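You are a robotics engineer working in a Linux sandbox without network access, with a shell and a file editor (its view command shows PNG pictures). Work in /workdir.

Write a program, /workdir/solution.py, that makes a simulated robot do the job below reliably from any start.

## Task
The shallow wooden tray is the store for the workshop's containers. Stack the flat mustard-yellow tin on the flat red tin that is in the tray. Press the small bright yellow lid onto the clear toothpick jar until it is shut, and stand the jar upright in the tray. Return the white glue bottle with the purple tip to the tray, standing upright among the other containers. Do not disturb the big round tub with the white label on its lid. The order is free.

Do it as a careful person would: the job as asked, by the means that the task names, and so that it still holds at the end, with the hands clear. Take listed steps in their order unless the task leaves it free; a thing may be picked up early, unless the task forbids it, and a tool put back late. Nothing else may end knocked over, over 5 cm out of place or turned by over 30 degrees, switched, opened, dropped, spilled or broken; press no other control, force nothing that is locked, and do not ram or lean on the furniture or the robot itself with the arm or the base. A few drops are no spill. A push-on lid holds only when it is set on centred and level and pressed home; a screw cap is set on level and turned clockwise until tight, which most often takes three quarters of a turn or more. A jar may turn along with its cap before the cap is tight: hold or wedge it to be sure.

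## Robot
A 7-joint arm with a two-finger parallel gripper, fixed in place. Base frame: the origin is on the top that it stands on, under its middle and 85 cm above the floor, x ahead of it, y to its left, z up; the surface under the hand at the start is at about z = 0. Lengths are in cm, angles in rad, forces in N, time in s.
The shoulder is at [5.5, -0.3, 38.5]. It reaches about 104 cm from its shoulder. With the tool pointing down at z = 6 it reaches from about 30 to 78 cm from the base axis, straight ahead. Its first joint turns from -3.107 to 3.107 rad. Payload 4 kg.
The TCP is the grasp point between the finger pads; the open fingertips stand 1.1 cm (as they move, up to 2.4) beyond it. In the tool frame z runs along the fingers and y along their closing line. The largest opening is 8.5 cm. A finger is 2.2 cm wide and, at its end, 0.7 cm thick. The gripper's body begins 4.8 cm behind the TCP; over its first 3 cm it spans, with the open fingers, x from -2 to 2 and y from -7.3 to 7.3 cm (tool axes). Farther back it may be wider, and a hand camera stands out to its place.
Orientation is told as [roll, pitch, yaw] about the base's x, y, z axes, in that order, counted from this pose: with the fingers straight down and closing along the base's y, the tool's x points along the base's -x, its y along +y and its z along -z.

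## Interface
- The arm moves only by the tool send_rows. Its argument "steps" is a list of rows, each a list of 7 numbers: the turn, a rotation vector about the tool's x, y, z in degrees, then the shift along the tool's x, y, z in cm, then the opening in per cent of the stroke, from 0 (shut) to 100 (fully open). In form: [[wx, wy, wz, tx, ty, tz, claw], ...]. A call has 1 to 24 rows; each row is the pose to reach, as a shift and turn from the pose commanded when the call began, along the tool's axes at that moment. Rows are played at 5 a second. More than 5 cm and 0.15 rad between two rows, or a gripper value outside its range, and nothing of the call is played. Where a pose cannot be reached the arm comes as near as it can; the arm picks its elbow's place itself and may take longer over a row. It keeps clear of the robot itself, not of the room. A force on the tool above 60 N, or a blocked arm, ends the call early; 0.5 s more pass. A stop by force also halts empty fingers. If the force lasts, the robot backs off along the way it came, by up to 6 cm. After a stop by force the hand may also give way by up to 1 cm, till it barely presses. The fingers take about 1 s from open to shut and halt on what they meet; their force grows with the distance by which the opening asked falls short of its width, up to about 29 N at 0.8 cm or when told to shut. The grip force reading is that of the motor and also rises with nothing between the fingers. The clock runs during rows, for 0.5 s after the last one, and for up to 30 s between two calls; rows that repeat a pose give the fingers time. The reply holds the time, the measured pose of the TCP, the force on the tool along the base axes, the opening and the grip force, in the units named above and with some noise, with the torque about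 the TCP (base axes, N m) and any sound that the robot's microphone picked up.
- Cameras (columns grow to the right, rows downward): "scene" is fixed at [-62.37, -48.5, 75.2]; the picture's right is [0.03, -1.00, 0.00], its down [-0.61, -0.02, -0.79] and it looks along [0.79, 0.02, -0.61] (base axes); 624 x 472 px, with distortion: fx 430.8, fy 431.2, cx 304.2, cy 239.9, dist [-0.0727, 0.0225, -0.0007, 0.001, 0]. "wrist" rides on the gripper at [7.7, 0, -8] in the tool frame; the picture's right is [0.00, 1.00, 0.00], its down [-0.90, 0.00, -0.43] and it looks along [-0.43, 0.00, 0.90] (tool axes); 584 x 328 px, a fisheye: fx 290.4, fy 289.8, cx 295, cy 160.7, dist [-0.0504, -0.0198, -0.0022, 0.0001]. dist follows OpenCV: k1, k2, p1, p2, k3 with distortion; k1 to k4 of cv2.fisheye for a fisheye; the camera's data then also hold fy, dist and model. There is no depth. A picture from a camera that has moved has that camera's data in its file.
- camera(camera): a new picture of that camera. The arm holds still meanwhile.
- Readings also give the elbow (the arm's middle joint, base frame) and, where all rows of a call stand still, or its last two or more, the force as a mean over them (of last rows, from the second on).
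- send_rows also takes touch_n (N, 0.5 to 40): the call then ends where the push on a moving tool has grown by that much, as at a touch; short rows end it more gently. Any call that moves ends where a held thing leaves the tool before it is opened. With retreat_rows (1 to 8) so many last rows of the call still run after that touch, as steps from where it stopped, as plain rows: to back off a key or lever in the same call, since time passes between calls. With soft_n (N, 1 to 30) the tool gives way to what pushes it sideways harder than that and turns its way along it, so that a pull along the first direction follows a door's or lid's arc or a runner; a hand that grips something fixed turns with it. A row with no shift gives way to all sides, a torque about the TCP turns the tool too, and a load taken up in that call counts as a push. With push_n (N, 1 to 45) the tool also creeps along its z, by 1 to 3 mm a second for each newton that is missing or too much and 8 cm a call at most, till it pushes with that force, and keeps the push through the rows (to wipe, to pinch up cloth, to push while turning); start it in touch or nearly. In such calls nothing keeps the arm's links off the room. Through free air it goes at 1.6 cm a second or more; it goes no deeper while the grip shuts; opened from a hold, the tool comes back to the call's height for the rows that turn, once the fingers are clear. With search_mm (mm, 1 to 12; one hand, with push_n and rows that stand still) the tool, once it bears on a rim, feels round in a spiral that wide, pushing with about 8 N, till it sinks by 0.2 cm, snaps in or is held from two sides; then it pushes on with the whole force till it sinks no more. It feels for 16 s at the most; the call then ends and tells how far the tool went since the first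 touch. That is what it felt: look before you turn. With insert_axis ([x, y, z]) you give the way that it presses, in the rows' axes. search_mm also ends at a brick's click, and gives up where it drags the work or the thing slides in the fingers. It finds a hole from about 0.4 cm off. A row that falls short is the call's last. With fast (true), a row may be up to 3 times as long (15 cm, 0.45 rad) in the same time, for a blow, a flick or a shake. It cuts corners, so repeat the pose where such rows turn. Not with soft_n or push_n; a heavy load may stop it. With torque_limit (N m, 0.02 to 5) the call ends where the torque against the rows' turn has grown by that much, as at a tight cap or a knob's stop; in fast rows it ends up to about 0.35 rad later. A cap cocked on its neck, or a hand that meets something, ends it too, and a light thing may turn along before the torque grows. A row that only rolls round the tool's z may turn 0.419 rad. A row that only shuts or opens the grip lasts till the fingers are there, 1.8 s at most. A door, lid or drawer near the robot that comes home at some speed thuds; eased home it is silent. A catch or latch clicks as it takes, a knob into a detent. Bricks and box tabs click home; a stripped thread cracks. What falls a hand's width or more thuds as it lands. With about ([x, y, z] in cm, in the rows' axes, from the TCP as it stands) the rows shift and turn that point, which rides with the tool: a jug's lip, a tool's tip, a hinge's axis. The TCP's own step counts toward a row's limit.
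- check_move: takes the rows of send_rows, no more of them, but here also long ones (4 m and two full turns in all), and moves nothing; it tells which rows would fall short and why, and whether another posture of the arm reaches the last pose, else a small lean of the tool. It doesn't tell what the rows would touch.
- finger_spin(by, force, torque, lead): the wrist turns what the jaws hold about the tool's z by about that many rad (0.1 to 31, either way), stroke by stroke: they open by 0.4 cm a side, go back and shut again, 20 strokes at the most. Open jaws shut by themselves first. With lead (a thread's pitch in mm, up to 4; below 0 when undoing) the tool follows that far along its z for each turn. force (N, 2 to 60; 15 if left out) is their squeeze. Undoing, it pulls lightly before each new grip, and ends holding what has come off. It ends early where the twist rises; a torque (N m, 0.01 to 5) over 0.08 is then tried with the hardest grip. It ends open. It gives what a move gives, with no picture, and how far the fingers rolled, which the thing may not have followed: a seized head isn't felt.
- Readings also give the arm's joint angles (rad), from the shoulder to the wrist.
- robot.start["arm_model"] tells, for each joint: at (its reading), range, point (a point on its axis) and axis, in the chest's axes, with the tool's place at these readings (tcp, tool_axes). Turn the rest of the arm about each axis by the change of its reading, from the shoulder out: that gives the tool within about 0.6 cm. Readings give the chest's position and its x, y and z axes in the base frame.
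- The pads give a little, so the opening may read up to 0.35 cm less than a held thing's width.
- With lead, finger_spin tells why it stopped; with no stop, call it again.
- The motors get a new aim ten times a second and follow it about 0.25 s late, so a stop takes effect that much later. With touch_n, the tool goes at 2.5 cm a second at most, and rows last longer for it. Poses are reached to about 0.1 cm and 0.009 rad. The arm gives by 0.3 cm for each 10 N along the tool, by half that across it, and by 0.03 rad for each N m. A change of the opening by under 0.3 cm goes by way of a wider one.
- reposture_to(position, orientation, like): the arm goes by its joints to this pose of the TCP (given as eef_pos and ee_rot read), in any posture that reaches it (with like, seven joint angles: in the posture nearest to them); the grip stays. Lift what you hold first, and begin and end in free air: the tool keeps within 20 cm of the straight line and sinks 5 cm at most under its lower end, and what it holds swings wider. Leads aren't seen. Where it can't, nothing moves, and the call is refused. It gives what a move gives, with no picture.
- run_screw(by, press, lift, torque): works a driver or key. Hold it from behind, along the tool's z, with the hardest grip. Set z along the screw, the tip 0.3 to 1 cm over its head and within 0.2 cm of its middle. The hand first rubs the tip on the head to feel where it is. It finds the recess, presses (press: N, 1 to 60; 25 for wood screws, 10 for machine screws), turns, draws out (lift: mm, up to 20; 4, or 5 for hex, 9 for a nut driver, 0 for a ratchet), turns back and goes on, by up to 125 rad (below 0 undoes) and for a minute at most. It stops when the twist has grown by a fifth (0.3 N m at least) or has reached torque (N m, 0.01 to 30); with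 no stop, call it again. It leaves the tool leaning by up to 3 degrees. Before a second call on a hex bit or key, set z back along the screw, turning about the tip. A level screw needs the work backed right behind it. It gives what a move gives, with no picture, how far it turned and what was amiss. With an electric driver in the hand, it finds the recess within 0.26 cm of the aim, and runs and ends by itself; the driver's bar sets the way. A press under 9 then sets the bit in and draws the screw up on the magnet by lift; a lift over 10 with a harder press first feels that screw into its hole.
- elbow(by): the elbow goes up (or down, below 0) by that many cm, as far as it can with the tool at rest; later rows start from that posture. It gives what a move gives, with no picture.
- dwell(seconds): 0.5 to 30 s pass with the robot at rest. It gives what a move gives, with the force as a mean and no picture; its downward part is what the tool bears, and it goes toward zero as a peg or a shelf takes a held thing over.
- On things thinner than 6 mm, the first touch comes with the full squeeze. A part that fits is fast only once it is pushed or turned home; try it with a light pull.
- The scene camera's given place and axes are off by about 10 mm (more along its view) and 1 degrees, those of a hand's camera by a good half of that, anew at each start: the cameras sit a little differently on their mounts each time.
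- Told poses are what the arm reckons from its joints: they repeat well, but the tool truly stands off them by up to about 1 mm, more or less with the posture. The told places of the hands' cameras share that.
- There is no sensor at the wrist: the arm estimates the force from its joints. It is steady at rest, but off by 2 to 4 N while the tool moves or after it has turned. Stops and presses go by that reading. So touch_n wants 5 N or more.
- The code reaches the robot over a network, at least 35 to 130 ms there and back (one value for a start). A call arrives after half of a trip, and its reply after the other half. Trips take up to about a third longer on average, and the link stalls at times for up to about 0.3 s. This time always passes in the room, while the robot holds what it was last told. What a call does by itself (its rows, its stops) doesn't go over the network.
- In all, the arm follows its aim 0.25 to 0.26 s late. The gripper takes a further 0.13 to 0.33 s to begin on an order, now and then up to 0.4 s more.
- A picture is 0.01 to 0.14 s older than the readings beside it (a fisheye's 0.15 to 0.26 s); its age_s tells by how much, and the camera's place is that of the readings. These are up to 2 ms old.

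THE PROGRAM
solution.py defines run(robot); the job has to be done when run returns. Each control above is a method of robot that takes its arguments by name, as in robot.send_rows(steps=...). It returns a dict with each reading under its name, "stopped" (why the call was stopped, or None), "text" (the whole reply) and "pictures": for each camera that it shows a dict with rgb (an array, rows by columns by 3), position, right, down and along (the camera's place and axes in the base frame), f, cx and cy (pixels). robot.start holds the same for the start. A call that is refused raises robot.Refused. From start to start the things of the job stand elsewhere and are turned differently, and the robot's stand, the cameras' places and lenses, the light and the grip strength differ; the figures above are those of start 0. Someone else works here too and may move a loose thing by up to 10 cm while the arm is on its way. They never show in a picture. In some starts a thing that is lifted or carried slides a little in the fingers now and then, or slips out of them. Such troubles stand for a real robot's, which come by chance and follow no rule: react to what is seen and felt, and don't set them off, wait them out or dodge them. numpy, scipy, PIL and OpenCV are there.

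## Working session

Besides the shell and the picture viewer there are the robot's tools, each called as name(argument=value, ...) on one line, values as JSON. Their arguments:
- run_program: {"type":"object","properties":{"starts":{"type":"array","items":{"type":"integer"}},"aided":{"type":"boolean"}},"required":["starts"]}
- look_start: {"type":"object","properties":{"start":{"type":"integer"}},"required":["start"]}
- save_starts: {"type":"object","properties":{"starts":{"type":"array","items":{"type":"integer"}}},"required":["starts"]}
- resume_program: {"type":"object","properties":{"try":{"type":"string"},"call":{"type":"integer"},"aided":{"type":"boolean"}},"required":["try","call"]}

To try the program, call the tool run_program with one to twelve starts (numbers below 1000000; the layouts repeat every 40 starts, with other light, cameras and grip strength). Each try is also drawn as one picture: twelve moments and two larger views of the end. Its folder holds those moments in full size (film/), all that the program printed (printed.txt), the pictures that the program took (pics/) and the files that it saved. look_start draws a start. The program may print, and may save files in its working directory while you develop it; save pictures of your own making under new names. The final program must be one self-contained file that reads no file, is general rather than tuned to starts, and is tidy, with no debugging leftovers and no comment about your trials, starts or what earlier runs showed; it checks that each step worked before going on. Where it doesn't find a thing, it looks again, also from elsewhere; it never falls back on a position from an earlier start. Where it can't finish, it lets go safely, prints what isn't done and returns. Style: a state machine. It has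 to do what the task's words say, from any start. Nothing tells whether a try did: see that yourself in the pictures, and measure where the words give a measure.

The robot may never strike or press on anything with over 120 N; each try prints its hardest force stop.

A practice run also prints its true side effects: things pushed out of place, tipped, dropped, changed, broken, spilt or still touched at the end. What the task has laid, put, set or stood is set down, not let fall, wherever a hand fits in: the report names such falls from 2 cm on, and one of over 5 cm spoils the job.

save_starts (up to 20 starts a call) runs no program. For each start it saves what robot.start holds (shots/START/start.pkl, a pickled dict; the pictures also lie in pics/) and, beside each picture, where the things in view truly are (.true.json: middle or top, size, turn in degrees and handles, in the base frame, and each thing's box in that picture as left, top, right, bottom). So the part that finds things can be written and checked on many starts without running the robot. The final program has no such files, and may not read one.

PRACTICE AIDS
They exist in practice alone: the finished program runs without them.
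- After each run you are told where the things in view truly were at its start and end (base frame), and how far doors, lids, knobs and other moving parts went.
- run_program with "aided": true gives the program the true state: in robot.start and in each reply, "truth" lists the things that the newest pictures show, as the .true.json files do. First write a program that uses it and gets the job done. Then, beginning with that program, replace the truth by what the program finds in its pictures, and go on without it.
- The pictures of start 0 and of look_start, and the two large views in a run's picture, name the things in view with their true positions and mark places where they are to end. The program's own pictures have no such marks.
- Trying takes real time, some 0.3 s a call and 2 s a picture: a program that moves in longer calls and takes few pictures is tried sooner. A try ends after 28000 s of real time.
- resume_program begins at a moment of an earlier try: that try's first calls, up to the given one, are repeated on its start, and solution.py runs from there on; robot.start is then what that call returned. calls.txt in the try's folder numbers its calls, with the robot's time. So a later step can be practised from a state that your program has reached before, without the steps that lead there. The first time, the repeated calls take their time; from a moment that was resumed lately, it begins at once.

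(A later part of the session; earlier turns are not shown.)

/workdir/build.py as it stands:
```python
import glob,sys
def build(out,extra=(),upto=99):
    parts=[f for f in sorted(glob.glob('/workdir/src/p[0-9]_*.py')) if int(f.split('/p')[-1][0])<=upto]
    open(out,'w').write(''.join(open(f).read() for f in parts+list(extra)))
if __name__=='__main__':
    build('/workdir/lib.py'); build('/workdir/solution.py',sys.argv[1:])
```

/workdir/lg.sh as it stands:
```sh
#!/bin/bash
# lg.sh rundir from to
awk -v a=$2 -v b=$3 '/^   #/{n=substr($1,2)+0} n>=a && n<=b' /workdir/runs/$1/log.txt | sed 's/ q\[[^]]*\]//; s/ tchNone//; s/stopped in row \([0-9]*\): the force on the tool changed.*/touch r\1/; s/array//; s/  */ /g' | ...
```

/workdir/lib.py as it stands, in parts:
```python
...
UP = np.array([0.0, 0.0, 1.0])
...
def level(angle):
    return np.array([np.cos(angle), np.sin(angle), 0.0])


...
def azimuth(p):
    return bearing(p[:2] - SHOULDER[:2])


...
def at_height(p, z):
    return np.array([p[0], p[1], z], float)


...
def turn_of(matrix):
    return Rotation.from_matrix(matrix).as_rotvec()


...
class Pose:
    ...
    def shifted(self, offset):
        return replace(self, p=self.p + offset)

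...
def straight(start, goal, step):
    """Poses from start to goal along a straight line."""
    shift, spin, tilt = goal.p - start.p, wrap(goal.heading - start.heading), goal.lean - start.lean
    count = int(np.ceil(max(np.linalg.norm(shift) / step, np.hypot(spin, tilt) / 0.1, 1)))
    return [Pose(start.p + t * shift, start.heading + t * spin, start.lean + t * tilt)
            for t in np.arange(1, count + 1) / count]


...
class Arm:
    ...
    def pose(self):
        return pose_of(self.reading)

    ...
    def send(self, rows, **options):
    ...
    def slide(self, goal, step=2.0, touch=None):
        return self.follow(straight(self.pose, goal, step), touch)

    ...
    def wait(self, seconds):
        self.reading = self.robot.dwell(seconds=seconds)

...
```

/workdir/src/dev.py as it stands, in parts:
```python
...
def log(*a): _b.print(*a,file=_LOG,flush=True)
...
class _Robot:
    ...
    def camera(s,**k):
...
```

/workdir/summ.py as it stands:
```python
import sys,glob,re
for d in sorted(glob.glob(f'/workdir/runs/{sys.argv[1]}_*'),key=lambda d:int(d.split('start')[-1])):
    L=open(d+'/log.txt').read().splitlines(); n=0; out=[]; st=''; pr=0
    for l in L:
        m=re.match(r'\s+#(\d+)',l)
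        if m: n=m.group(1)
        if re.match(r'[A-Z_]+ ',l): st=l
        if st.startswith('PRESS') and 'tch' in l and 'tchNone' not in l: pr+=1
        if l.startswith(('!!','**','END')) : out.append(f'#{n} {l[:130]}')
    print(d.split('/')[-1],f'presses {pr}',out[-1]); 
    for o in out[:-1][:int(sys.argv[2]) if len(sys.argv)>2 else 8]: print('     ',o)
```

run_program(starts=[40,41,43,44,46,47,48,49,50,51,52,54], aided=true)

```text
start 40: the program ran to its end; ended at 282 s after 169 calls; force stops 0; side effects: none; picture: runs/011_start40/film.png
truly, at the start (base frame, cm): wax tin middle [5.0, -28.0, 1.2], turned -90.0 degrees; stain tin middle [19.0, -45.5, 1.6], turned -90.0 degrees; toothpick jar middle [21.0, -28.0, 3.5], turned -90.0 degrees; parts tray top [12.0, -50.0, 0.4], turned -90.0 degrees; glue bottle middle [11.2, -94.8, 8.8], turned -56.0 degrees; wood filler tub middle [5.5, -47.5, 4.8], turned -90.0 degrees; lid middle [5.5, -47.5, 9.2], turned -90.0 degrees; stain tin lid middle [19.0, -45.5, 2.5], turned -90.0 degrees; parts tray middle [12.0, -50.0, 2.0], turned -90.0 degrees; wax tin lid middle [5.0, -28.0, 2.2], turned -90.0 degrees; toothpick jar lid middle [22.0, -73.0, 1.4], turned -90.0 degrees
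truly, at the end (base frame, cm): wax tin middle [19.0, -45.5, 4.2], turned -32.0 degrees; stain tin middle [19.0, -45.5, 1.6], turned -90.0 degrees; toothpick jar middle [11.9, -54.9, 3.9], turned -83.0 degrees; parts tray top [12.0, -50.0, 0.4], turned -90.0 degrees; glue bottle middle [18.7, -54.9, 9.1], turned -50.0 degrees; wood filler tub middle [5.5, -47.5, 4.8], turned -90.0 degrees; toothpick jar lid middle [11.9, -54.9, 7.9], turned -28.0 degrees; lid middle [5.5, -47.5, 9.2], turned -90.0 degrees; wax tin lid middle [19.0, -45.5, 5.1], turned -32.0 degrees; stain tin lid middle [19.0, -45.5, 2.5], turned -90.0 degrees; parts tray middle [12.0, -50.0, 2.0], turned -90.0 degrees
truly, parts that move: left low cupboard door turns from 0 (shut) to 108 (open) degrees: 0 at the start, 0 to 0 on the way, 0 at the end
carry: stopped in row 8: the held thing left the tool; the commanded pose is now the measured one
grasp: the arm fell short of a pose
carry: the arm fell short of a pose
carry: stopped in row 16: the held thing left the tool; the commanded pose is now the measured one
The bottle has slid by 0.5 cm in the fingers.

start 41: the program ran to its end; ended at 192 s after 111 calls; force stops 0; side effects: none; picture: runs/011_start41/film.png
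truly, at the start (base frame, cm): wax tin middle [0.0, -23.0, 1.2], turned -90.0 degrees; stain tin middle [14.0, -40.5, 1.6], turned -90.0 degrees; toothpick jar middle [16.0, -23.0, 3.5], turned -90.0 degrees; glue bottle middle [10.7, -76.3, 8.8], turned 48.0 degrees; wood filler tub middle [0.5, -42.5, 4.8], turned -90.0 degrees; lid middle [0.5, -42.5, 9.2], turned -90.0 degrees; parts tray middle [7.0, -45.0, 2.0], turned -90.0 degrees; stain tin lid middle [14.0, -40.5, 2.5], turned -90.0 degrees; wax tin lid middle [0.0, -23.0, 2.2], turned -90.0 degrees
truly, at the end (base frame, cm): wax tin middle [14.1, -40.6, 4.2], turned -113.0 degrees; stain tin middle [14.0, -40.5, 1.6], turned -90.0 degrees; parts tray top [7.0, -45.0, 0.4], turned -90.0 degrees; glue bottle middle [13.6, -49.1, 9.1], turned 53.0 degrees; wood filler tub middle [0.5, -42.5, 4.8], turned -90.0 degrees; toothpick jar lid middle [6.5, -50.1, 7.9], turned -66.0 degrees; wax tin lid middle [14.1, -40.6, 5.1], turned -113.0 degrees; lid middle [0.5, -42.5, 9.2], turned -90.0 degrees; stain tin lid middle [14.0, -40.5, 2.5], turned -90.0 degrees; parts tray middle [7.0, -45.0, 2.0], turned -90.0 degrees

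start 43: the program ran to its end; ended at 215 s after 127 calls; force stops 0; side effects: none; picture: runs/011_start43/film.png
truly, at the start (base frame, cm): wax tin middle [0.0, -23.0, 1.2], turned -90.0 degrees; stain tin middle [14.0, -40.5, 1.6], turned -90.0 degrees; toothpick jar middle [16.0, -23.0, 3.5], turned -90.0 degrees; glue bottle middle [11.2, -89.0, 8.8], turned -51.0 degrees; wood filler tub middle [0.5, -42.5, 4.8], turned -90.0 degrees; lid middle [0.5, -42.5, 9.2], turned -90.0 degrees; stain tin lid middle [14.0, -40.5, 2.5], turned -90.0 degrees; parts tray middle [7.0, -45.0, 2.0], turned -90.0 degrees; wax tin lid middle [0.0, -23.0, 2.2], turned -90.0 degrees; toothpick jar lid middle [17.0, -68.0, 1.4], turned -90.0 degrees
truly, at the end (base frame, cm): wax tin middle [13.9, -40.7, 4.2], turned -141.0 degrees; stain tin middle [14.0, -40.5, 1.6], turned -90.0 degrees; toothpick jar middle [5.8, -50.1, 3.9], turned -23.0 degrees; parts tray top [7.0, -45.0, 0.4], turned -90.0 degrees; glue bottle middle [12.7, -49.3, 9.1], turned -54.0 degrees; wood filler tub middle [0.5, -42.5, 4.8], turned -90.0 degrees; toothpick jar lid middle [5.8, -50.1, 7.9], turned -9.0 degrees; lid middle [0.5, -42.5, 9.2], turned -90.0 degrees; wax tin lid middle [13.9, -40.7, 5.1], turned -141.0 degrees; stain tin lid middle [14.0, -40.5, 2.5], turned -90.0 degrees; parts tray middle [7.0, -45.0, 2.0], turned -90.0 degrees
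carry: stopped in row 6: the held thing left the tool; the commanded pose is now the measured one

start 44: the program ran to its end; ended at 251 s after 147 calls; force stops 0; side effects: none; picture: runs/011_start44/film.png
truly, at the start (base frame, cm): wax tin middle [19.8, -19.8, 1.2], turned -45.0 degrees; stain tin middle [42.1, -22.3, 1.6], turned -45.0 degrees; toothpick jar middle [31.1, -8.5, 3.5], turned -45.0 degrees; parts tray top [40.3, -30.4, 0.4], turned -45.0 degrees; glue bottle middle [57.5, -71.6, 8.8], turned -137.0 degrees; wood filler tub middle [34.0, -33.2, 4.8], turned -45.0 degrees; lid middle [34.0, -33.2, 9.2], turned -45.0 degrees; parts tray middle [40.3, -30.4, 2.0], turned -45.0 degrees; stain tin lid middle [42.1, -22.3, 2.5], turned -45.0 degrees; wax tin lid middle [19.8, -19.8, 2.2], turned -45.0 degrees
truly, at the end (base frame, cm): wax tin middle [42.2, -22.4, 4.2], turned -11.0 degrees; toothpick jar middle [43.5, -34.5, 3.9], turned -39.0 degrees; parts tray top [40.3, -30.4, 0.4], turned -45.0 degrees; glue bottle middle [47.6, -28.9, 9.1], turned -116.0 degrees; wood filler tub middle [34.0, -33.2, 4.8], turned -45.0 degrees; toothpick jar lid middle [43.5, -34.5, 7.9], turned 30.0 degrees; lid middle [34.0, -33.2, 9.2], turned -45.0 degrees; wax tin lid middle [42.2, -22.4, 5.1], turned -11.0 degrees; stain tin lid middle [42.1, -22.3, 2.5], turned -45.0 degrees; parts tray middle [40.3, -30.4, 2.0], turned -45.0 degrees
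truly, parts that move: left low cupboard door turns from 0 (shut) to 108 (open) degrees: 0 at the start, 0 to 0 on the way, 0 at the end
carry: stopped in row 13: the held thing left the tool; the commanded pose is now the measured one

start 46: the program ran to its end; ended at 6 s after 19 calls; force stops 0; side effects: none; picture: runs/011_start46/film.png
truly, at the start (base frame, cm): wax tin middle [5.0, -28.0, 1.2], turned -90.0 degrees; stain tin middle [19.0, -45.5, 1.6], turned -90.0 degrees; toothpick jar middle [21.0, -28.0, 3.5], turned -90.0 degrees; glue bottle middle [10.8, -83.8, 8.8], turned 23.0 degrees; wood filler tub middle [5.5, -47.5, 4.8], turned -90.0 degrees; lid middle [5.5, -47.5, 9.2], turned -90.0 degrees; stain tin lid middle [19.0, -45.5, 2.5], turned -90.0 degrees; parts tray middle [12.0, -50.0, 2.0], turned -90.0 degrees; toothpick middle [20.7, -29.4, 3.5], turned 52.0 degrees; toothpick middle [20.1, -28.9, 3.5], turned -90.0 degrees; toothpick middle [20.6, -26.7, 3.6], turned 5.0 degrees; wax tin lid middle [5.0, -28.0, 2.2], turned -90.0 degrees; toothpick jar lid middle [22.0, -73.0, 1.4], turned -90.0 degrees
truly, at the end (base frame, cm): wax tin middle [5.0, -28.0, 1.2], turned -90.0 degrees; stain tin middle [19.0, -45.5, 1.6], turned -90.0 degrees; toothpick jar middle [21.0, -28.0, 3.5], turned -90.0 degrees; glue bottle middle [10.8, -83.8, 8.8], turned 23.0 degrees; wood filler tub middle [5.5, -47.5, 4.8], turned -90.0 degrees; lid middle [5.5, -47.5, 9.2], turned -90.0 degrees; stain tin lid middle [19.0, -45.5, 2.5], turned -90.0 degrees; parts tray middle [12.0, -50.0, 2.0], turned -90.0 degrees; wax tin lid middle [5.0, -28.0, 2.2], turned -90.0 degrees; toothpick jar lid middle [22.0, -73.0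, 1.4], turned -90.0 degrees
survey: a move was refused: row 2 steps farther than a row can; nothing moved
survey: a move was refused: row 2 steps farther than a row can; nothing moved
survey: a move was refused: row 2 steps farther than a row can; nothing moved
survey: a move was refused: row 2 steps farther than a row can; nothing moved
survey: a move was refused: row 2 steps farther than a row can; nothing moved
survey: a move was refused: row 2 steps farther than a row can; nothing moved
Not done: the mustard tin is not stacked on the red tin.
Not done: the lid is not shut on the jar.
Not done: the shut jar does not stand in the tray.
Not done: the glue bottle does not stand in the tray.

start 47: the program ran to its end; ended at 183 s after 108 calls; force stops 0; side effects: none; picture: runs/011_start47/film.png
truly, at the start (base frame, cm): wax tin middle [19.8, -19.8, 1.2], turned -45.0 degrees; stain tin middle [42.1, -22.3, 1.6], turned -45.0 degrees; toothpick jar middle [31.1, -8.5, 3.5], turned -45.0 degrees; parts tray top [40.3, -30.4, 0.4], turned -45.0 degrees; glue bottle middle [56.0, -66.0, 8.8], turned -50.0 degrees; wood filler tub middle [34.0, -33.2, 4.8], turned -45.0 degrees; lid middle [34.0, -33.2, 9.2], turned -45.0 degrees; parts tray middle [40.3, -30.4, 2.0], turned -45.0 degrees; stain tin lid middle [42.1, -22.3, 2.5], turned -45.0 degrees; wax tin lid middle [19.8, -19.8, 2.2], turned -45.0 degrees
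truly, at the end (base frame, cm): wax tin middle [42.0, -22.3, 4.2], turned -11.0 degrees; toothpick jar middle [43.7, -34.2, 3.9], turned 22.0 degrees; parts tray top [40.3, -30.4, 0.4], turned -45.0 degrees; glue bottle middle [47.7, -28.5, 9.1], turned -30.0 degrees; wood filler tub middle [34.0, -33.2, 4.8], turned -45.0 degrees; toothpick jar lid middle [43.7, -34.2, 7.9], turned 38.0 degrees; lid middle [34.0, -33.2, 9.2], turned -45.0 degrees; wax tin lid middle [42.0, -22.3, 5.1], turned -11.0 degrees; toothpick middle [44.8, -34.8, 3.9], turned 23.0 degrees; toothpick middle [44.4, -35.3, 3.9], turned -101.0 degrees; stain tin lid middle [42.1, -22.3, 2.5], turned -45.0 degrees; parts tray middle [40.3, -30.4, 2.0], turned -45.0 degrees
truly, parts that move: left low cupboard door turns from 0 (shut) to 108 (open) degrees: 0 at the start, 0 to 0 on the way, 0 at the end

start 48: the program ran to its end; ended at 184 s after 108 calls; force stops 0; side effects: none; picture: runs/011_start48/film.png
truly, at the start (base frame, cm): wax tin middle [5.0, -28.0, 1.2], turned -90.0 degrees; stain tin middle [19.0, -45.5, 1.6], turned -90.0 degrees; toothpick jar middle [21.0, -28.0, 3.5], turned -90.0 degrees; glue bottle middle [7.3, -67.4, 8.8], turned 126.0 degrees; wood filler tub middle [5.5, -47.5, 4.8], turned -90.0 degrees; lid middle [5.5, -47.5, 9.2], turned -90.0 degrees; parts tray middle [12.0, -50.0, 2.0], turned -90.0 degrees; stain tin lid middle [19.0, -45.5, 2.5], turned -90.0 degrees; wax tin lid middle [5.0, -28.0, 2.2], turned -90.0 degrees; toothpick middle [20.5, -27.2, 3.6], turned 114.0 degrees; toothpick jar lid middle [22.0, -73.0, 1.4], turned -90.0 degrees
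truly, at the end (base frame, cm): wax tin middle [18.9, -45.4, 4.2], turned -32.0 degrees; stain tin middle [19.0, -45.5, 1.6], turned -90.0 degrees; toothpick jar middle [11.8, -55.1, 3.9], turned -22.0 degrees; parts tray top [12.0, -50.0, 0.4], turned -90.0 degrees; glue bottle middle [18.3, -54.0, 9.1], turned 138.0 degrees; wood filler tub middle [5.5, -47.5, 4.8], turned -90.0 degrees; toothpick jar lid middle [11.8, -55.1, 7.9], turned 10.0 degrees; lid middle [5.5, -47.5, 9.2], turned -90.0 degrees; wax tin lid middle [18.9, -45.4, 5.1], turned -32.0 degrees; stain tin lid middle [19.0, -45.5, 2.5], turned -90.0 degrees; parts tray middle [12.0, -50.0, 2.0], turned -90.0 degrees
truly, parts that move: left low cupboard door turns from 0 (shut) to 108 (open) degrees: 0 at the start, 0 to 0 on the way, 0 at the end

start 49: the program ran to its end; ended at 186 s after 107 calls; force stops 0; side effects: none; picture: runs/011_start49/film.png
truly, at the start (base frame, cm): wax tin middle [0.0, -23.0, 1.2], turned -90.0 degrees; stain tin middle [14.0, -40.5, 1.6], turned -90.0 degrees; toothpick jar middle [16.0, -23.0, 3.5], turned -90.0 degrees; glue bottle middle [17.2, -78.7, 8.8], turned 142.0 degrees; wood filler tub middle [0.5, -42.5, 4.8], turned -90.0 degrees; lid middle [0.5, -42.5, 9.2], turned -90.0 degrees; parts tray middle [7.0, -45.0, 2.0], turned -90.0 degrees; stain tin lid middle [14.0, -40.5, 2.5], turned -90.0 degrees; wax tin lid middle [0.0, -23.0, 2.2], turned -90.0 degrees; toothpick jar lid middle [17.0, -68.0, 1.4], turned -90.0 degrees
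truly, at the end (base frame, cm): wax tin middle [14.0, -40.6, 4.2], turned -114.0 degrees; stain tin middle [14.0, -40.5, 1.6], turned -90.0 degrees; toothpick jar middle [6.2, -50.2, 3.9], turned -23.0 degrees; parts tray top [7.0, -45.0, 0.4], turned -90.0 degrees; glue bottle middle [13.2, -49.2, 9.1], turned 132.0 degrees; wood filler tub middle [0.5, -42.5, 4.8], turned -90.0 degrees; toothpick jar lid middle [6.2, -50.2, 7.9], turned -49.0 degrees; lid middle [0.5, -42.5, 9.2], turned -90.0 degrees; wax tin lid middle [14.0, -40.6, 5.1], turned -114.0 degrees; stain tin lid middle [14.0, -40.5, 2.5], turned -90.0 degrees; parts tray middle [7.0, -45.0, 2.0], turned -90.0 degrees

start 50: the program ran to its end; ended at 276 s after 161 calls; force stops 0; side effects: none; picture: runs/011_start50/film.png
truly, at the start (base frame, cm): wax tin middle [0.0, -23.0, 1.2], turned -90.0 degrees; stain tin middle [14.0, -40.5, 1.6], turned -90.0 degrees; toothpick jar middle [16.0, -23.0, 3.5], turned -90.0 degrees; glue bottle middle [0.3, -62.0, 8.8], turned -49.0 degrees; wood filler tub middle [0.5, -42.5, 4.8], turned -90.0 degrees; lid middle [0.5, -42.5, 9.2], turned -90.0 degrees; stain tin lid middle [14.0, -40.5, 2.5], turned -90.0 degrees; parts tray middle [7.0, -45.0, 2.0], turned -90.0 degrees; wax tin lid middle [0.0, -23.0, 2.2], turned -90.0 degrees; toothpick jar lid middle [17.0, -68.0, 1.4], turned -90.0 degrees
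truly, at the end (base frame, cm): wax tin middle [14.0, -40.6, 4.2], turned -114.0 degrees; stain tin middle [14.0, -40.5, 1.6], turned -90.0 degrees; toothpick jar middle [6.4, -50.1, 3.9], turned -89.0 degrees; parts tray top [7.0, -45.0, 0.4], turned -90.0 degrees; glue bottle middle [13.5, -49.2, 9.1], turned -35.0 degrees; wood filler tub middle [0.5, -42.5, 4.8], turned -90.0 degrees; toothpick jar lid middle [6.4, -50.1, 7.9], turned 35.0 degrees; lid middle [0.5, -42.5, 9.2], turned -90.0 degrees; wax tin lid middle [14.0, -40.6, 5.1], turned -114.0 degrees; stain tin lid middle [14.0, -40.5, 2.5], turned -90.0 degrees; parts tray middle [7.0, -45.0, 2.0], turned -90.0 degrees
press: the lid does not go onto the jar
The lid has slid by 0.3 cm in the fingers.
The lid has slid by 0.2 cm in the fingers.

start 51: the program ran to its end; ended at 242 s after 142 calls; force stops 0; side effects: none; picture: runs/011_start51/film.png
truly, at the start (base frame, cm): wax tin middle [16.3, -23.3, 1.2], turned -45.0 degrees; stain tin middle [38.5, -25.8, 1.6], turned -45.0 degrees; toothpick jar middle [27.6, -12.0, 3.5], turned -45.0 degrees; parts tray top [36.8, -33.9, 0.4], turned -45.0 degrees; glue bottle middle [65.5, -54.4, 8.8], turned 35.0 degrees; wood filler tub middle [30.4, -36.8, 4.8], turned -45.0 degrees; lid middle [30.4, -36.8, 9.2], turned -45.0 degrees; wax tin lid middle [16.3, -23.3, 2.2], turned -45.0 degrees; parts tray middle [36.8, -33.9, 2.0], turned -45.0 degrees; stain tin lid middle [38.5, -25.8, 2.5], turned -45.0 degrees; toothpick middle [27.5, -13.3, 3.5], turned -45.0 degrees; toothpick middle [26.9, -13.1, 3.5], turned -168.0 degrees; toothpick middle [28.3, -13.2, 3.5], turned 97.0 degrees; toothpick middle [27.0, -12.5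, 3.6], turned -60.0 degrees; toothpick middle [26.7, -11.8, 3.6], turned 159.0 degrees; toothpick middle [26.4, -11.4, 3.6], turned 50.0 degrees
truly, at the end (base frame, cm): wax tin middle [38.6, -25.7, 4.2], turned 34.0 degrees; stain tin middle [38.5, -25.8, 1.6], turned -45.0 degrees; toothpick jar middle [40.1, -37.9, 3.9], turned -33.0 degrees; parts tray top [36.8, -33.9, 0.4], turned -45.0 degrees; glue bottle middle [44.2, -32.0, 9.1], turned 38.0 degrees; wood filler tub middle [30.4, -36.8, 4.8], turned -45.0 degrees; toothpick jar lid middle [40.1, -37.9, 7.9], turned -53.0 degrees; lid middle [30.4, -36.8, 9.2], turned -45.0 degrees; wax tin lid middle [38.6, -25.7, 5.1], turned 34.0 degrees; stain tin lid middle [38.5, -25.8, 2.5], turned -45.0 degrees; parts tray middle [36.8, -33.9, 2.0], turned -45.0 degrees
truly, parts that move: left low cupboard door turns from 0 (shut) to 108 (open) degrees: 0 at the start, 0 to 0 on the way, 0 at the end
press: the lid does not go onto the jar

start 52: the program ran to its end; ended at 196 s after 112 calls; force stops 0; side effects: none; picture: runs/011_start52/film.png
truly, at the start (base frame, cm): wax tin middle [19.8, -19.8, 1.2], turned -45.0 degrees; stain tin middle [42.1, -22.3, 1.6], turned -45.0 degrees; toothpick jar middle [31.1, -8.5, 3.5], turned -45.0 degrees; glue bottle middle [54.6, -62.1, 8.8], turned 136.0 degrees; wood filler tub middle [34.0, -33.2, 4.8], turned -45.0 degrees; lid middle [34.0, -33.2, 9.2], turned -45.0 degrees; parts tray middle [40.3, -30.4, 2.0], turned -45.0 degrees; stain tin lid middle [42.1, -22.3, 2.5], turned -45.0 degrees; wax tin lid middle [19.8, -19.8, 2.2], turned -45.0 degrees; toothpick jar lid middle [63.7, -39.6, 1.4], turned -45.0 degrees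; toothpick middle [31.1, -9.7, 3.5], turned -45.0 degrees; toothpick middle [31.9, -9.7, 3.5], turned 97.0 degrees; toothpick middle [31.3, -9.6, 3.6], turned 81.0 degrees; toothpick middle [30.4, -9.6, 3.5], turned -168.0 degrees
truly, at the end (base frame, cm): wax tin middle [42.3, -22.4, 4.2], turned -11.0 degrees; stain tin middle [42.1, -22.3, 1.6], turned -45.0 degrees; toothpick jar middle [43.6, -34.5, 3.9], turned -39.0 degrees; parts tray top [40.3, -30.4, 0.4], turned -45.0 degrees; glue bottle middle [47.6, -29.0, 9.1], turned 153.0 degrees; wood filler tub middle [34.0, -33.2, 4.8], turned -45.0 degrees; toothpick jar lid middle [43.6, -34.5, 7.9], turned -23.0 degrees; lid middle [34.0, -33.2, 9.2], turned -45.0 degrees; wax tin lid middle [42.3, -22.4, 5.1], turned -11.0 degrees; stain tin lid middle [42.1, -22.3, 2.5], turned -45.0 degrees; parts tray middle [40.3, -30.4, 2.0], turned -45.0 degrees

start 54: the program ran to its end; ended at 186 s after 109 calls; force stops 0; side effects: none; picture: runs/011_start54/film.png
truly, at the start (base frame, cm): wax tin middle [19.8, -19.8, 1.2], turned -45.0 degrees; stain tin middle [42.1, -22.3, 1.6], turned -45.0 degrees; toothpick jar middle [31.1, -8.5, 3.5], turned -45.0 degrees; parts tray top [40.3, -30.4, 0.4], turned -45.0 degrees; glue bottle middle [51.5, -61.6, 8.8], turned 5.0 degrees; wood filler tub middle [34.0, -33.2, 4.8], turned -45.0 degrees; lid middle [34.0, -33.2, 9.2], turned -45.0 degrees; stain tin lid middle [42.1, -22.3, 2.5], turned -45.0 degrees; parts tray middle [40.3, -30.4, 2.0], turned -45.0 degrees; toothpick jar lid middle [63.7, -39.6, 1.4], turned -45.0 degrees; toothpick middle [30.4, -9.6, 3.5], turned -168.0 degrees; toothpick middle [30.9, -8.7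, 3.4], turned 175.0 degrees; toothpick middle [30.2, -8.2, 3.6], turned 159.0 degrees; wax tin lid middle [19.8, -19.8, 2.2], turned -45.0 degrees
truly, at the end (base frame, cm): wax tin middle [42.2, -22.3, 4.2], turned -12.0 degrees; stain tin middle [42.1, -22.3, 1.6], turned -45.0 degrees; parts tray top [40.3, -30.4, 0.4], turned -45.0 degrees; glue bottle middle [47.5, -29.0, 9.1], turned 23.0 degrees; wood filler tub middle [34.0, -33.2, 4.8], turned -45.0 degrees; toothpick jar lid middle [43.5, -34.6, 7.9], turned 38.0 degrees; lid middle [34.0, -33.2, 9.2], turned -45.0 degrees; wax tin lid middle [42.2, -22.3, 5.1], turned -12.0 degrees; stain tin lid middle [42.1, -22.3, 2.5], turned -45.0 degrees; parts tray middle [40.3, -30.4, 2.0], turned -45.0 degrees
The jar stands 1 cm from where it was.
```

```bash
cd /workdir && python summ.py 011 9; ./lg.sh 011_start40 100 155 | grep -v "rec \|pic"
```

```text
011_start40 presses 1 #169 END [] 11
      #53 !! carry: stopped in row 8: the held thing left the tool; the commanded pose is now the measured one
      #116 !! grasp: the arm fell short of a pose
      #117 !! carry: the arm fell short of a pose
      #139 !! carry: stopped in row 16: the held thing left the tool; the commanded pose is now the measured one
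      #159 ** true slide bottle [-0.04  0.02  0.74] tilt 1
      #159 !! The bottle has slid by 0.5 cm in the fingers.
      #161 ** true slide bottle [-0.05  0.14  0.75] tilt 4
011_start41 presses 2 #111 END [] 7
011_start43 presses 1 #127 END [] 8
      #28 !! carry: stopped in row 6: the held thing left the tool; the commanded pose is now the measured one
      #119 ** true slide bottle [-0.03  0.05  0.23] tilt 1
011_start44 presses 5 #147 END [] 8
      #52 !! carry: stopped in row 13: the held thing left the tool; the commanded pose is now the measured one
      #138 ** true slide bottle [-0.22  0.03  0.24] tilt 1
011_start46 presses 0 #13 END ['mustard tin', 'lid', 'shut jar', 'bottle'] 2
      #2 !! survey: a move was refused: row 2 steps farther than a row can; nothing moved
      #4 !! survey: a move was refused: row 2 steps farther than a row can; nothing moved
      #6 !! survey: a move was refused: row 2 steps farther than a row can; nothing moved
      #8 !! survey: a move was refused: row 2 steps farther than a row can; nothing moved
      #10 !! survey: a move was refused: row 2 steps farther than a row can; nothing moved
      #12 !! survey: a move was refused: row 2 steps farther than a row can; nothing moved
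      #13 !! Not done: the mustard tin is not stacked on the red tin.
      #13 !! Not done: the lid is not shut on the jar.
      #13 !! Not done: the shut jar does not stand in the tray.
011_start47 presses 1 #108 END [] 7
011_start48 presses 1 #108 END [] 7
      #100 ** true slide bottle [-0.    0.06  0.22] tilt 0
011_start49 presses 1 #107 END [] 7
011_start50 presses 7 #161 END [] 11
      #75 !! press: the lid does not go onto the jar
      #77 ** true slide lid [ 0.25 -0.03 -0.03] tilt 17
      #77 !! The lid has slid by 0.3 cm in the fingers.
      #80 ** true slide lid [ 0.22 -0.16 -0.03] tilt 9
      #80 !! The lid has slid by 0.2 cm in the fingers.
      #82 ** true slide lid [ 0.18 -0.15 -0.03] tilt 26
011_start51 presses 3 #142 END [] 9
      #63 !! press: the lid does not go onto the jar
011_start52 presses 2 #112 END [] 7
011_start54 presses 1 #109 END [] 7
      #18 !! The jar stands 1 cm from where it was.
 #100 t165 n6 p[ 11.87 -55.02 12.61] l0.00 r0.52 F[1.2, 1.7, 1.2] w6.48 
INSPECT shut jar
 #101 t167 n6 p[ 11.79 -54.96 23.32] l0.00 r0.52 F[1.2, 2.6, 1.6] w6.48 
 #103 t171 n18 p[ 12.61 -53.51 18.52] l-0.00 r-0.60 F[-0.5, 2.3, 1.1] w6.48 
 = shut jar [ 11.76 -54.99 0.4 ] tilt0.00 err[-0.14 -0.09]
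CHOOSE shut jar
APPROACH bottle
 #105 t173 n3 p[ 12.61 -53.52 18.55] l-0.00 r-0.60 F[-0.4, 1.7, 0.9] w5.08 
 #106 t178 n18 p[ 9.88 -86.65 26.31] l0.60 r-0.00 F[-2.3, 2.0, 0.7] w5.08 
 #108 t180 n7 p[ 11.06 -94.19 21.34] l0.80 r-0.01 F[-2.8, 1.2, 1.5] w5.08 
 #110 t181 n3 p[ 11.01 -93.97 21.31] l0.80 r-0.01 F[-2.3, 1.3, 1.7] w5.08 
 #111 t184 n14 tch8.0 p[ 11.08 -93.96 14.43] l0.80 r-0.01 F[0.5, 0.8, -2.0] w5.08 
 = bottle [ 11.06 -94.76 0. ] tilt0.00 err[-0.14 0.04]
GRASP bottle
 #113 t186 n3 p[ 11.08 -93.95 14.49] l0.80 r-0.00 F[0.6, -0.4, -0.9] w2.95 
 #116 t190 n7 p[ 11.07 -93.59 14.96] l0.78 r0.01 F[0.6, -1.6, -3.7] w2.95 
!! grasp: the arm fell short of a pose
RECOVER bottle
CARRY bottle
 #117 t194 n18 p[ 7.89 -73.56 17.69] l0.81 r-0.00 F[-1.3, -0.7, -3.6] w2.95 
!! carry: the arm fell short of a pose
RECOVER bottle
CARRY bottle
 #118 t196 n6 p[ 7.9 -71.21 16.44] l0.81 r-0.00 F[2.9, -0.6, -4.4] w2.95 
 =
SET_DOWN bottle
 #120 t199 n12 tch6.0 p[ 7.87 -71.27 14.54] l0.80 r-0.00 F[-2.3, -1.0, -0.1] w2.95 touch r10
 #121 t200 n3 p[ 7.87 -71.26 14.53] l0.80 r-0.00 F[-1.9, -0.2, 1.5] w5.21 
 #122 t202 n7 p[ 7.85 -71.26 21.32] l0.79 r0.00 F[-1.7, -0.6, 1.7] w5.21 
INSPECT bottle
 #123 t205 n13 p[ 7.86 -70.59 28.78] l0.11 r-0.00 F[-2.8, 1.9, 1.2] w5.21 
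 #125 t210 n18 p[ 5.5 -70.91 23.92] l0.10 r1.13 F[-2.3, 3.7, 0.2] w5.21 
 = bottle [ 7.9 -72.39 0. ] tilt0.00 err[-0.1 0.01]
CHOOSE bottle
APPROACH bottle
 #127 t211 n3 p[ 5.5 -70.92 23.94] l0.10 r1.13 F[-2.6, 4.4, -0.7] w5.21 
 #128 t215 n18 p[ 7.83 -70.91 28.75] l0.10 r0.00 F[-0.8, 1.2, -0.2] w5.21 
 #130 t217 n6 p[ 7.95 -72.17 21.22] l0.10 r0.00 F[-0.7, 0.8, 0.8] w5.21 
 #132 t218 n3 p[ 7.96 -72.17 21.2 ] l0.10 r-0.01 F[-1.3, 1.2, 1.0] w5.21 
 #133 t222 n13 tch8.0 p[ 7.87 -72.12 14.82] l0.10 r-0.00 F[0.2, 0.5, -1.4] w5.21 
 = bottle [ 7.91 -72.26 0. ] tilt0.00 err[-0.09 0.14]
GRASP bottle
 #135 t224 n3 p[ 7.88 -72.13 14.85] l0.10 r-0.00 F[0.7, -0.3, -0.1] w2.92 
 #138 t227 n7 p[ 7.86 -72.13 16.83] l0.10 r-0.00 F[0.9, 1.1, -5.5] w2.92 
CARRY bottle
 #139 t230 n23 p[ 19.45 -62.48 20.65] l0.10 r-0.00 F[-0.8, 0.6, -0.7] w0.0 stopped in row 16: the held thing left the tool; the commanded pose is now 
!! carry: stopped in row 16: the held thing left the tool; the commanded pose is now the measured one
RECOVER bottle
 #141 t234 n4 p[ 19.44 -62.45 23. ] l0.10 r-0.00 F[-0.4, 1.6, -0.6] w0.0 
INSPECT bottle
 #142 t236 n6 p[ 19.44 -62.63 28.86] l-0.00 r-0.00 F[0.8, -0.5, -1.1] w0.0 
 #144 t240 n18 p[ 17.92 -62.28 24.09] l0.00 r1.12 F[-0.4, 0.0, -0.4] w0.0 
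 = bottle [ 15.48 -67.6 0. ] tilt0.00 err[-0.32 -0.1 ]
CHOOSE bottle
APPROACH bottle
 #146 t243 n3 p[ 17.92 -62.28 24.09] l0.00 r1.12 F[-0.6, 0.6, -0.4] w5.12 
 #147 t248 n19 p[ 15.5 -67.61 28.88] l-0.00 r0.00 F[0.4, 1.3, -0.9] w5.12 
 #149 t249 n6 p[ 15.65 -67.36 21.13] l-0.00 r0.00 F[-0.3, 0.7, -2.0] w5.12 
 #151 t251 n3 p[ 15.59 -67.41 21.12] l-0.00 r-0.01 F[0.7, -0.2, -2.6] w5.12 
 #152 t254 n13 tch8.0 p[ 15.58 -67.41 14.77] l-0.00 r-0.01 F[-1.4, 0.0, 3.8] w5.12 
 = bottle [ 15.62 -67.38 0. ] tilt0.00 err[-0.18 0.12]
GRASP bottle
 #154 t256 n3 p[ 15.6 -67.4 14.86] l-0.00 r-0.00 F[-1.7, 0.0, 3.4] w2.92 
```

```bash
cd /workdir && for s in 41 44 50 51 52; do echo == $s; awk '/^PRESS/{p=1} /^(INSPECT|RECOVER)/{p=0} p' runs/011_start$s/log.txt | grep -v "pic\|tchNone" | sed 's/ q\[[^]]*\]//; s/stopped in row \([0-9]*\): the force on the tool changed.*/touch r\1/; s/  */ /g' | cut -c1-120; grep -h "= jar\|= lid" runs/011_start$s/log.txt; done; grep "#11[67] \|#111" runs/011_start40/log.txt
```

```text
== 41
PRESS lid
 #57 t98 n14 tch14.0 p[ 16.06 -23.13 9.31] l-0.00 r0.00 F[0.3, -0.4, -0.4] w4.39 touch r10
 #61 t104 n14 tch14.0 p[ 16.12 -23.13 8.83] l-0.01 r0.00 F[1.0, -1.5, 1.6] w4.39 snap touch r13
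  = lid [ 17.15 -68.1    0.  ] tilt0.00 err[ 0.15 -0.1 ]
  = jar [ 16.15 -23.05   0.  ] tilt0.00 err[ 0.15 -0.05]
== 44
PRESS lid
 #79 t134 n14 tch14.0 p[31.2 -8.47 9.33] l0.00 r-0.18 F[0.4, -2.2, -1.6] w4.32 touch r10
 #83 t140 n14 tch14.0 p[31.28 -8.48 9.29] l-0.00 r-0.17 F[0.9, 0.3, 0.8] w4.32 touch r10
 #87 t145 n14 tch14.0 p[31.12 -8.44 9.26] l0.01 r-0.17 F[0.0, 2.0, 0.8] w4.32 touch r10
 #91 t150 n14 tch14.0 p[31.24 -8.28 9.35] l-0.00 r-0.18 F[0.5, 0.4, 2.9] w4.32 touch r10
 #95 t157 n14 tch14.0 p[31.05 -8.5 8.6 ] l0.00 r-0.17 F[1.8, -0.4, 2.8] w4.28 snap touch r14
  = lid [ 63.77 -39.56   0.  ] tilt0.00 err[0.07 0.04]
  = lid [ 57.18 -36.22   0.  ] tilt0.00 err[ 0.18 -0.02]
  = lid [ 57.15 -36.21   0.  ] tilt0.00 err[ 0.15 -0.01]
  = jar [31.22 -8.44  0.  ] tilt0.00 err[0.12 0.06]
== 50
PRESS lid
 #57 t100 n14 tch14.0 p[ 16.15 -23.01 9.43] l0.00 r0.01 F[0.3, -1.2, 3.0] w4.39 touch r9
 #61 t106 n14 tch14.0 p[ 16.17 -22.98 9.4 ] l0.00 r0.01 F[0.5, -1.0, 2.8] w4.39 touch r10
 #65 t111 n14 tch14.0 p[ 16.14 -22.8 9.39] l0.01 r0.00 F[0.0, -0.2, 1.7] w4.39 touch r10
 #69 t117 n14 tch14.0 p[ 16.36 -22.85 9.34] l0.00 r-0.00 F[-0.8, -0.5, 0.7] w4.39 touch r10
 #73 t123 n14 tch14.0 p[ 16.15 -22.98 8.97] l0.00 r0.01 F[1.2, 0.0, 2.2] w4.39 touch r13
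!! press: the lid does not go onto the jar
PRESS lid
 #107 t185 n14 tch14.0 p[ 16.03 -22.69 9.47] l-0.11 r-1.21 F[-1.3, 0.3, 1.5] w4.39 touch r10
 #111 t191 n14 tch14.0 p[ 16. -22.84 8.89] l-0.10 r-1.21 F[-1.3, -1.8, 1.9] w4.39 snap touch r14
  = lid [ 17.23 -67.94   0.  ] tilt0.00 err[0.23 0.06]
  = jar [ 16.19 -22.9    0.  ] tilt0.00 err[0.19 0.1 ]
  = jar [ 16.19 -22.9    0.  ] tilt0.00 err[ 0.29 -0.2 ]
  = jar [ 16.19 -22.9    0.  ] tilt0.00 err[ 0.29 -0.2 ]
  = jar [ 16.19 -22.9    0.  ] tilt0.00 err[ 0.29 -0.2 ]
  = lid [ 29.68 -29.87   0.  ] tilt0.00 err[0.18 0.13]
  = lid [ 29.68 -29.94   0.  ] tilt0.00 err[0.18 0.06]
  = jar [ 16.12 -22.63   0.  ] tilt0.00 err[0.22 0.07]
== 51
PRESS lid
 #57 t98 n14 tch14.0 p[ 27.65 -11.95 9.23] l0.00 r0.02 F[0.3, -0.3, 3.3] w4.32 touch r11
 #61 t103 n14 tch14.0 p[ 27.78 -11.93 9.21] l-0.00 r0.02 F[-0.3, 1.0, 2.7] w4.32 touch r11
!! press: the lid does not go onto the jar
PRESS lid
 #90 t153 n14 tch14.0 p[ 27.4 -12.08 8.75] l-0.10 r-1.04 F[-0.2, -0.2, 2.0] w4.32 snap touch r14
  = lid [ 60.13 -43.01   0.  ] tilt0.00 err[0.03 0.09]
  = jar [ 27.61 -11.89   0.  ] tilt0.00 err[0.01 0.11]
  = jar [ 27.61 -11.89   0.  ] tilt0.00 err[0.21 0.11]
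  = lid [44.66 -9.72  0.  ] tilt0.00 err[-0.04  0.08]
  = lid [44.71 -9.73  0.  ] tilt0.00 err[0.01 0.07]
  = jar [ 27.41 -11.95   0.  ] tilt0.00 err[0.01 0.05]
== 52
PRESS lid
 #57 t98 n14 tch14.0 p[31.21 -8.46 9.31] l0.01 r-0.00 F[0.6, -0.4, 0.7] w4.42 touch r10
 #61 t105 n14 tch14.0 p[31.35 -8.5 8.73] l0.00 r-0.01 F[-0.3, -0.4, 2.9] w4.42 snap touch r14
  = lid [ 63.87 -39.55   0.  ] tilt0.00 err[0.17 0.05]
  = jar [31.23 -8.45  0.  ] tilt0.00 err[0.13 0.05]
   #111 t184 n14 tch8.0 p[ 11.08 -93.96  14.43] l0.80 r-0.01 F[0.5, 0.8, -2.0] w5.08 q[-1.52  1.43 -0.05  0.42  0.09  0.49 -0.05]  
   #116 t190 n7 tchNone p[ 11.07 -93.59  14.96] l0.78 r0.01 F[0.6, -1.6, -3.7] w2.95 q[-1.53  1.42 -0.07  0.42  0.08  0.52 -0.02]  
   #117 t194 n18 tchNone p[  7.89 -73.56  17.69] l0.81 r-0.00 F[-1.3, -0.7, -3.6] w2.95 q[-1.52  0.9   0.05  1.62  0.16 -0.19 -0.18]  
```

```bash
cd /workdir && sed -n '113,119p' runs/011_start40/calls.txt | cut -c1-400; cat > src/exp2.py <<'E'

def run(robot):
    a=Arm(robot); a.claw=0.
    def go(poses,**k):
        rows=[[*np.degrees(turn_of(a.aim_axes.T@p.axes)),*(p.p-a.aim)@a.aim_axes] for p in poses]
        log('CHECK',robot.check_move(steps=[[*map(float,r),a.claw] for r in rows])['text'][:400])
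        a.send(rows,**k); log(a.reading['text'][:600]); log('  goal',poses[-1].p,'at',a.pose.p,a.pose.lean,np.array(a.reading['joint angles']))
    s=a.pose; log(s)
    P=straight(s,s.shifted(2*UP),0.5); go(P+2*P[-1:])
    a.wait(2); log('  at',a.pose.p,a.pose.lean)
    g=Pose(np.array([7.9,-71.2,16.5]),azimuth(np.array([7.9,-71.2])),0.8)
    P=straight(a.pose,g,1.5); go(P+2*P[-1:])
    a.wait(2); log('  at',a.pose.p,a.pose.lean)
E
python build.py src/dev.py src/exp2.py
```

```text
113 186.4 s send_rows
114 187.5 s dwell
115 187.5 s camera
116 189.8 s send_rows
117 194.0 s send_rows
118 195.8 s send_rows
119 195.9 s camera
```

resume_program(try="011_start40", call=114)

```text
start 40: the program ran to its end; ended at 199 s after 6 calls; force stops 0; side effects: glue bottle is still touched; picture: runs/012_start40/film.png
truly, at the start (base frame, cm): wax tin middle [5.0, -28.0, 1.2], turned -90.0 degrees; stain tin middle [19.0, -45.5, 1.6], turned -90.0 degrees; toothpick jar middle [21.0, -28.0, 3.5], turned -90.0 degrees; parts tray top [12.0, -50.0, 0.4], turned -90.0 degrees; glue bottle middle [11.2, -94.8, 8.8], turned -56.0 degrees; wood filler tub middle [5.5, -47.5, 4.8], turned -90.0 degrees; lid middle [5.5, -47.5, 9.2], turned -90.0 degrees; stain tin lid middle [19.0, -45.5, 2.5], turned -90.0 degrees; parts tray middle [12.0, -50.0, 2.0], turned -90.0 degrees; wax tin lid middle [5.0, -28.0, 2.2], turned -90.0 degrees; toothpick jar lid middle [22.0, -73.0, 1.4], turned -90.0 degrees
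truly, at the end (base frame, cm): wax tin middle [19.0, -45.5, 4.2], turned -32.0 degrees; stain tin middle [19.0, -45.5, 1.6], turned -90.0 degrees; toothpick jar middle [11.9, -54.9, 3.9], turned -83.0 degrees; parts tray top [12.0, -50.0, 0.4], turned -90.0 degrees; glue bottle middle [8.0, -72.5, 11.9], turned -58.0 degrees; wood filler tub middle [5.5, -47.5, 4.8], turned -90.0 degrees; toothpick jar lid middle [11.9, -54.9, 7.9], turned -28.0 degrees; lid middle [5.5, -47.5, 9.2], turned -90.0 degrees; parts tray middle [12.0, -50.0, 2.0], turned -90.0 degrees; pickup spring middle [23.2, -55.2, 0.6], turned -46.0 degrees; wax tin lid middle [19.0, -45.5, 5.1], turned -32.0 degrees; pickup spring middle [24.3, -51.7, 0.6], turned -18.0 degrees; stain tin lid middle [19.0, -45.5, 2.5], turned -90.0 degrees
truly, parts that move: left low cupboard door turns from 0 (shut) to 108 (open) degrees: 0 at the start, 0 to 0 on the way, 0 at the end
```

```bash
cd /workdir && cat runs/012_start40/log.txt | cut -c1-420 | grep -v "^chest\|^ft_\|^finger\|^gripper\|^elbow\|^clock\|^ee"
```

```text
Pose(p=array([ 11.06, -93.94,  14.49]), heading=np.float64(-1.5205926535897931), lean=np.float64(0.7999999999999999))
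CHECK every row is in reach
mean force: [1.54, -0.9, -4.13]
joint angles: [-1.527, 1.414, -0.059, 0.422, 0.086, 0.522, -0.035]
joints allow a turn about the tool's z of: [3.316, -3.316]
  goal [ 11.06 -93.94  16.49] at [ 11.05 -93.59  14.94] 0.7839999999999999 [-1.53  1.41 -0.06  0.42  0.09  0.52 -0.04]
  at [ 11.07 -93.52  15.  ] 0.7839999999999999
CHECK every row is in reach
mean force: [0.67, -1.55, -3.52]
joint angles: [-1.511, 0.871, 0.056, 1.705, 0.133, -0.248, -0.162]
joints allow a turn about the tool's z of: [5.76, -5.934]
  goal [  7.9 -71.2  16.5] at [  7.9  -71.51  17.67] 0.8120062411802955 [-1.51  0.87  0.06  1.71  0.13 -0.25 -0.16]
  at [  7.92 -71.51  17.65] 0.8120062411802955
```

```bash
cd /workdir && ./lg.sh 011_start47 53 58; cat > src/exp2.py <<'E'

def run(robot):
    a=Arm(robot); a.claw=0.
    s=a.pose; top=at_height(s.p,10.0); X,Y=level(s.heading),level(s.heading+np.pi/2)
    for x,y in [(0,0),(.06,0),(-.06,0),(0,.06),(0,-.06),(.12,0),(-.12,0),(0,.12),(0,-.12),(.18,0),(-.18,0),(0,.18),(0,-.18),(0,0)]:
        g=Pose(top+x*X+y*Y,s.heading,s.lean); a.slide(g); f0=np.array(a.reading['ft_force'])
        t=a.slide(g.shifted(-1.5*UP),step=0.08,touch=5)
        d=a.pose.p-top; r=robot.camera(camera='wrist'); T={t['name']:t for t in r['truth']}
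        log(x,y,t,np.array([d@X,d@Y,a.pose.p[2]]),(a.reading['stopped'] or '')[:18],a.sounds,np.array(a.reading['ft_force'])-f0,*[(T[n]['centre'],T[n]['tilt']) for n in('toothpick jar','toothpick jar lid') if n in T])
        if a.sounds: break
        a.slide(Pose(at_height(a.pose.p,10.0),s.heading,s.lean),step=0.5)
E
python build.py src/dev.py src/exp2.py
```

```text
 #53 t90 n13 p[27.68 -7.26 17.51] l-0.00 r0.01 F[0.4, 0.4, 0.7] w4.4 
 #54 pic20 [27.7, -7.3, 16.4] tilt 0
 rec jar 1 (([31. , -8.5, 0. ]), 0.0, 1.0)
 #55 t92 n7 p[30.93 -8.5 11.47] l-0.00 r0.01 F[-0.4, -1.0, 0.6] w4.4 
 = jar [31. -8.5 0. ] tilt0.00 err[-0.1 -0. ]
PRESS lid
 #56 t94 n3 p[30.95 -8.48 10.11] l-0.00 r0.00 F[-0.9, -0.9, 0.8] w4.4 
 #57 t97 n14 tch14.0 p[31.04 -8.5 8.64] l-0.01 r0.00 F[1.2, 1.0, 1.9] w4.4 snap touch r14
 #58 t99 n3 p[31.04 -8.53 8.54] l-0.01 r0.00 F[1.8, 1.6, -0.7] w6.6 
```

resume_program(try="011_start47", call=55, aided=true)

```text
start 47: the program ran to its end; ended at 169 s after 56 calls; force stops 0; side effects: pick jar/cap is still touched; picture: runs/013_start47/film.png
truly, at the start (base frame, cm): wax tin middle [19.8, -19.8, 1.2], turned -45.0 degrees; stain tin middle [42.1, -22.3, 1.6], turned -45.0 degrees; toothpick jar middle [31.1, -8.5, 3.5], turned -45.0 degrees; parts tray top [40.3, -30.4, 0.4], turned -45.0 degrees; glue bottle middle [56.0, -66.0, 8.8], turned -50.0 degrees; wood filler tub middle [34.0, -33.2, 4.8], turned -45.0 degrees; lid middle [34.0, -33.2, 9.2], turned -45.0 degrees; parts tray middle [40.3, -30.4, 2.0], turned -45.0 degrees; stain tin lid middle [42.1, -22.3, 2.5], turned -45.0 degrees; wax tin lid middle [19.8, -19.8, 2.2], turned -45.0 degrees
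truly, at the end (base frame, cm): wax tin middle [42.0, -22.3, 4.2], turned -11.0 degrees; stain tin middle [42.1, -22.3, 1.6], turned -45.0 degrees; toothpick jar middle [30.9, -8.4, 3.5], turned -45.0 degrees; parts tray top [40.3, -30.4, 0.4], turned -45.0 degrees; glue bottle middle [56.0, -66.0, 8.8], turned -50.0 degrees; wood filler tub middle [34.0, -33.2, 4.8], turned -45.0 degrees; toothpick jar lid middle [31.0, -8.5, 8.9], turned -28.0 degrees; toothpick middle [32.2, -8.6, 3.6], turned -13.0 degrees; toothpick middle [32.0, -9.3, 3.6], turned -138.0 degrees; toothpick middle [32.4, -8.9, 3.6], turned -122.0 degrees; wax tin lid middle [42.0, -22.3, 5.1], turned -11.0 degrees; stain tin lid middle [42.1, -22.3, 2.5], turned -45.0 degrees; lid middle [34.0, -33.2, 9.2], turned -45.0 degrees; parts tray middle [40.3, -30.4, 2.0], turned -45.0 degrees; pickup spring middle [50.2, -22.9, 0.6], turned 27.0 degrees
truly, parts that move: left low cupboard door turns from 0 (shut) to 108 (open) degrees: 0 at the start, 0 to 0 on the way, 0 at the end
```

```bash
cd /workdir && cat runs/013_start47/log.txt | cut -c1-200
```

```text
0 0 True [0.08 0.02 9.44] stopped in row 12:  [ 2.3  1.7 -0.6] ([31.1, -8.5, 3.5], 0) ([31.0, -8.5, 8.4], 0)
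0.06 0 True [0.07 0.   9.41] stopped in row 11:  [-2.6 -0.9  2. ] ([31.1, -8.5, 3.5], 0) ([31.0, -8.5, 8.4], 0)
-0.06 0 True [0.03 0.02 9.43] stopped in row 10:  [2.2 1.4 3.1] ([31.0, -8.4, 3.5], 0) ([31.0, -8.5, 8.4], 0)
0 0.06 True [-0.02  0.08  8.75] stopped in row 19:  [-0.5  0.   1.2] ([31.0, -8.4, 3.5], 0) ([31.0, -8.4, 7.7], 1)
0 -0.06 True [ 0.01 -0.02  9.42] stopped in row 12:  [-1.1 -1.   2.2] ([31.0, -8.4, 3.5], 0) ([31.0, -8.5, 8.4], 0)
0.12 0 True [ 0.17 -0.04  9.45] stopped in row 9:   [0.8 0.2 2.7] ([31.0, -8.4, 3.5], 0) ([31.1, -8.6, 8.4], 0)
-0.12 0 True [-0.1   0.04  9.4 ] stopped in row 12:  [ 0.9 -0.5 -0.7] ([31.0, -8.4, 3.5], 0) ([30.9, -8.4, 8.4], 0)
0 0.12 True [-0.02  0.13  9.43] stopped in row 9:   [2.2 2.  2. ] ([31.0, -8.4, 3.5], 0) ([31.0, -8.4, 8.4], 0)
0 -0.12 True [ 0.02 -0.09  9.41] stopped in row 10:  [-2.1 -0.7  1.2] ([31.0, -8.4, 3.5], 0) ([31.0, -8.6, 8.4], 0)
0.18 0 True [ 0.1  -0.01  9.42] stopped in row 11:  [ 3.7  2.6 -2.6] ([31.0, -8.4, 3.5], 0) ([31.1, -8.5, 8.4], 0)
-0.18 0 True [-0.19 -0.03  9.43] stopped in row 12:  [-1.2  0.5  1.8] ([31.0, -8.4, 3.5], 0) ([30.8, -8.5, 8.4], 0)
0 0.18 True [0.07 0.18 9.43] stopped in row 10:  [-2.1 -1.4  2. ] ([30.9, -8.4, 3.5], 0) ([31.1, -8.4, 8.4], 0)
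0 -0.18 True [ 0.05 -0.21  9.43] stopped in row 10:  [ 0.9 -0.9  2.7] ([31.0, -8.4, 3.5], 0) ([30.9, -8.7, 8.4], 1)
0 0 True [-0.03  0.04  9.4 ] stopped in row 11:  [ 2.3  1.9 -0.7] ([30.9, -8.4, 3.5], 0) ([31.0, -8.5, 8.3], 1)
```

```bash
cd /workdir && cat > src/exp2.py <<'E'

def run(robot):
    a=Arm(robot); a.claw=0.
    s=a.pose; top=at_height(s.p,10.0); X,Y=level(s.heading),level(s.heading+np.pi/2)
    for x,y in [(.1,0),(-.1,0),(0,.15),(0,-.15),(.2,0),(-.2,0),(0,.25),(0,-.25),(.3,0.1),(0,0)]:
        g=Pose(top+x*X+y*Y,s.heading,s.lean); a.slide(g)
        t=a.slide(g.shifted(-1.5*UP),step=0.08,touch=5); z0=a.pose.p[2]; t0=a.reading['clock']
        if z0>9.2: a.send(np.zeros((3,6)),push_n=6,search_mm=4,insert_axis=list(map(float,-UP@a.aim_axes)))
        d=a.pose.p-top; r=robot.camera(camera='wrist'); T={t['name']:t for t in r['truth']}
        log(x,y,round(z0,2),np.array([d@X,d@Y,a.pose.p[2]]),round(a.reading['clock']-t0,1),a.sounds,a.width,*[(T[n]['centre'],T[n]['tilt']) for n in('toothpick jar','toothpick jar lid') if n in T],'|',a.reading['stopped'],'|',a.reading['text'].split('\n')[0][:200])
        if a.sounds: break
        a.aim=a.pose.p; a.doubt=1; top=at_height(a.pose.p,10.0) if a.pose.p[2]<9.2 else top
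        a.slide(Pose(at_height(a.pose.p,10.0),s.heading,s.lean),step=0.5)
E
python build.py src/dev.py src/exp2.py
```

```text
(no output)
```

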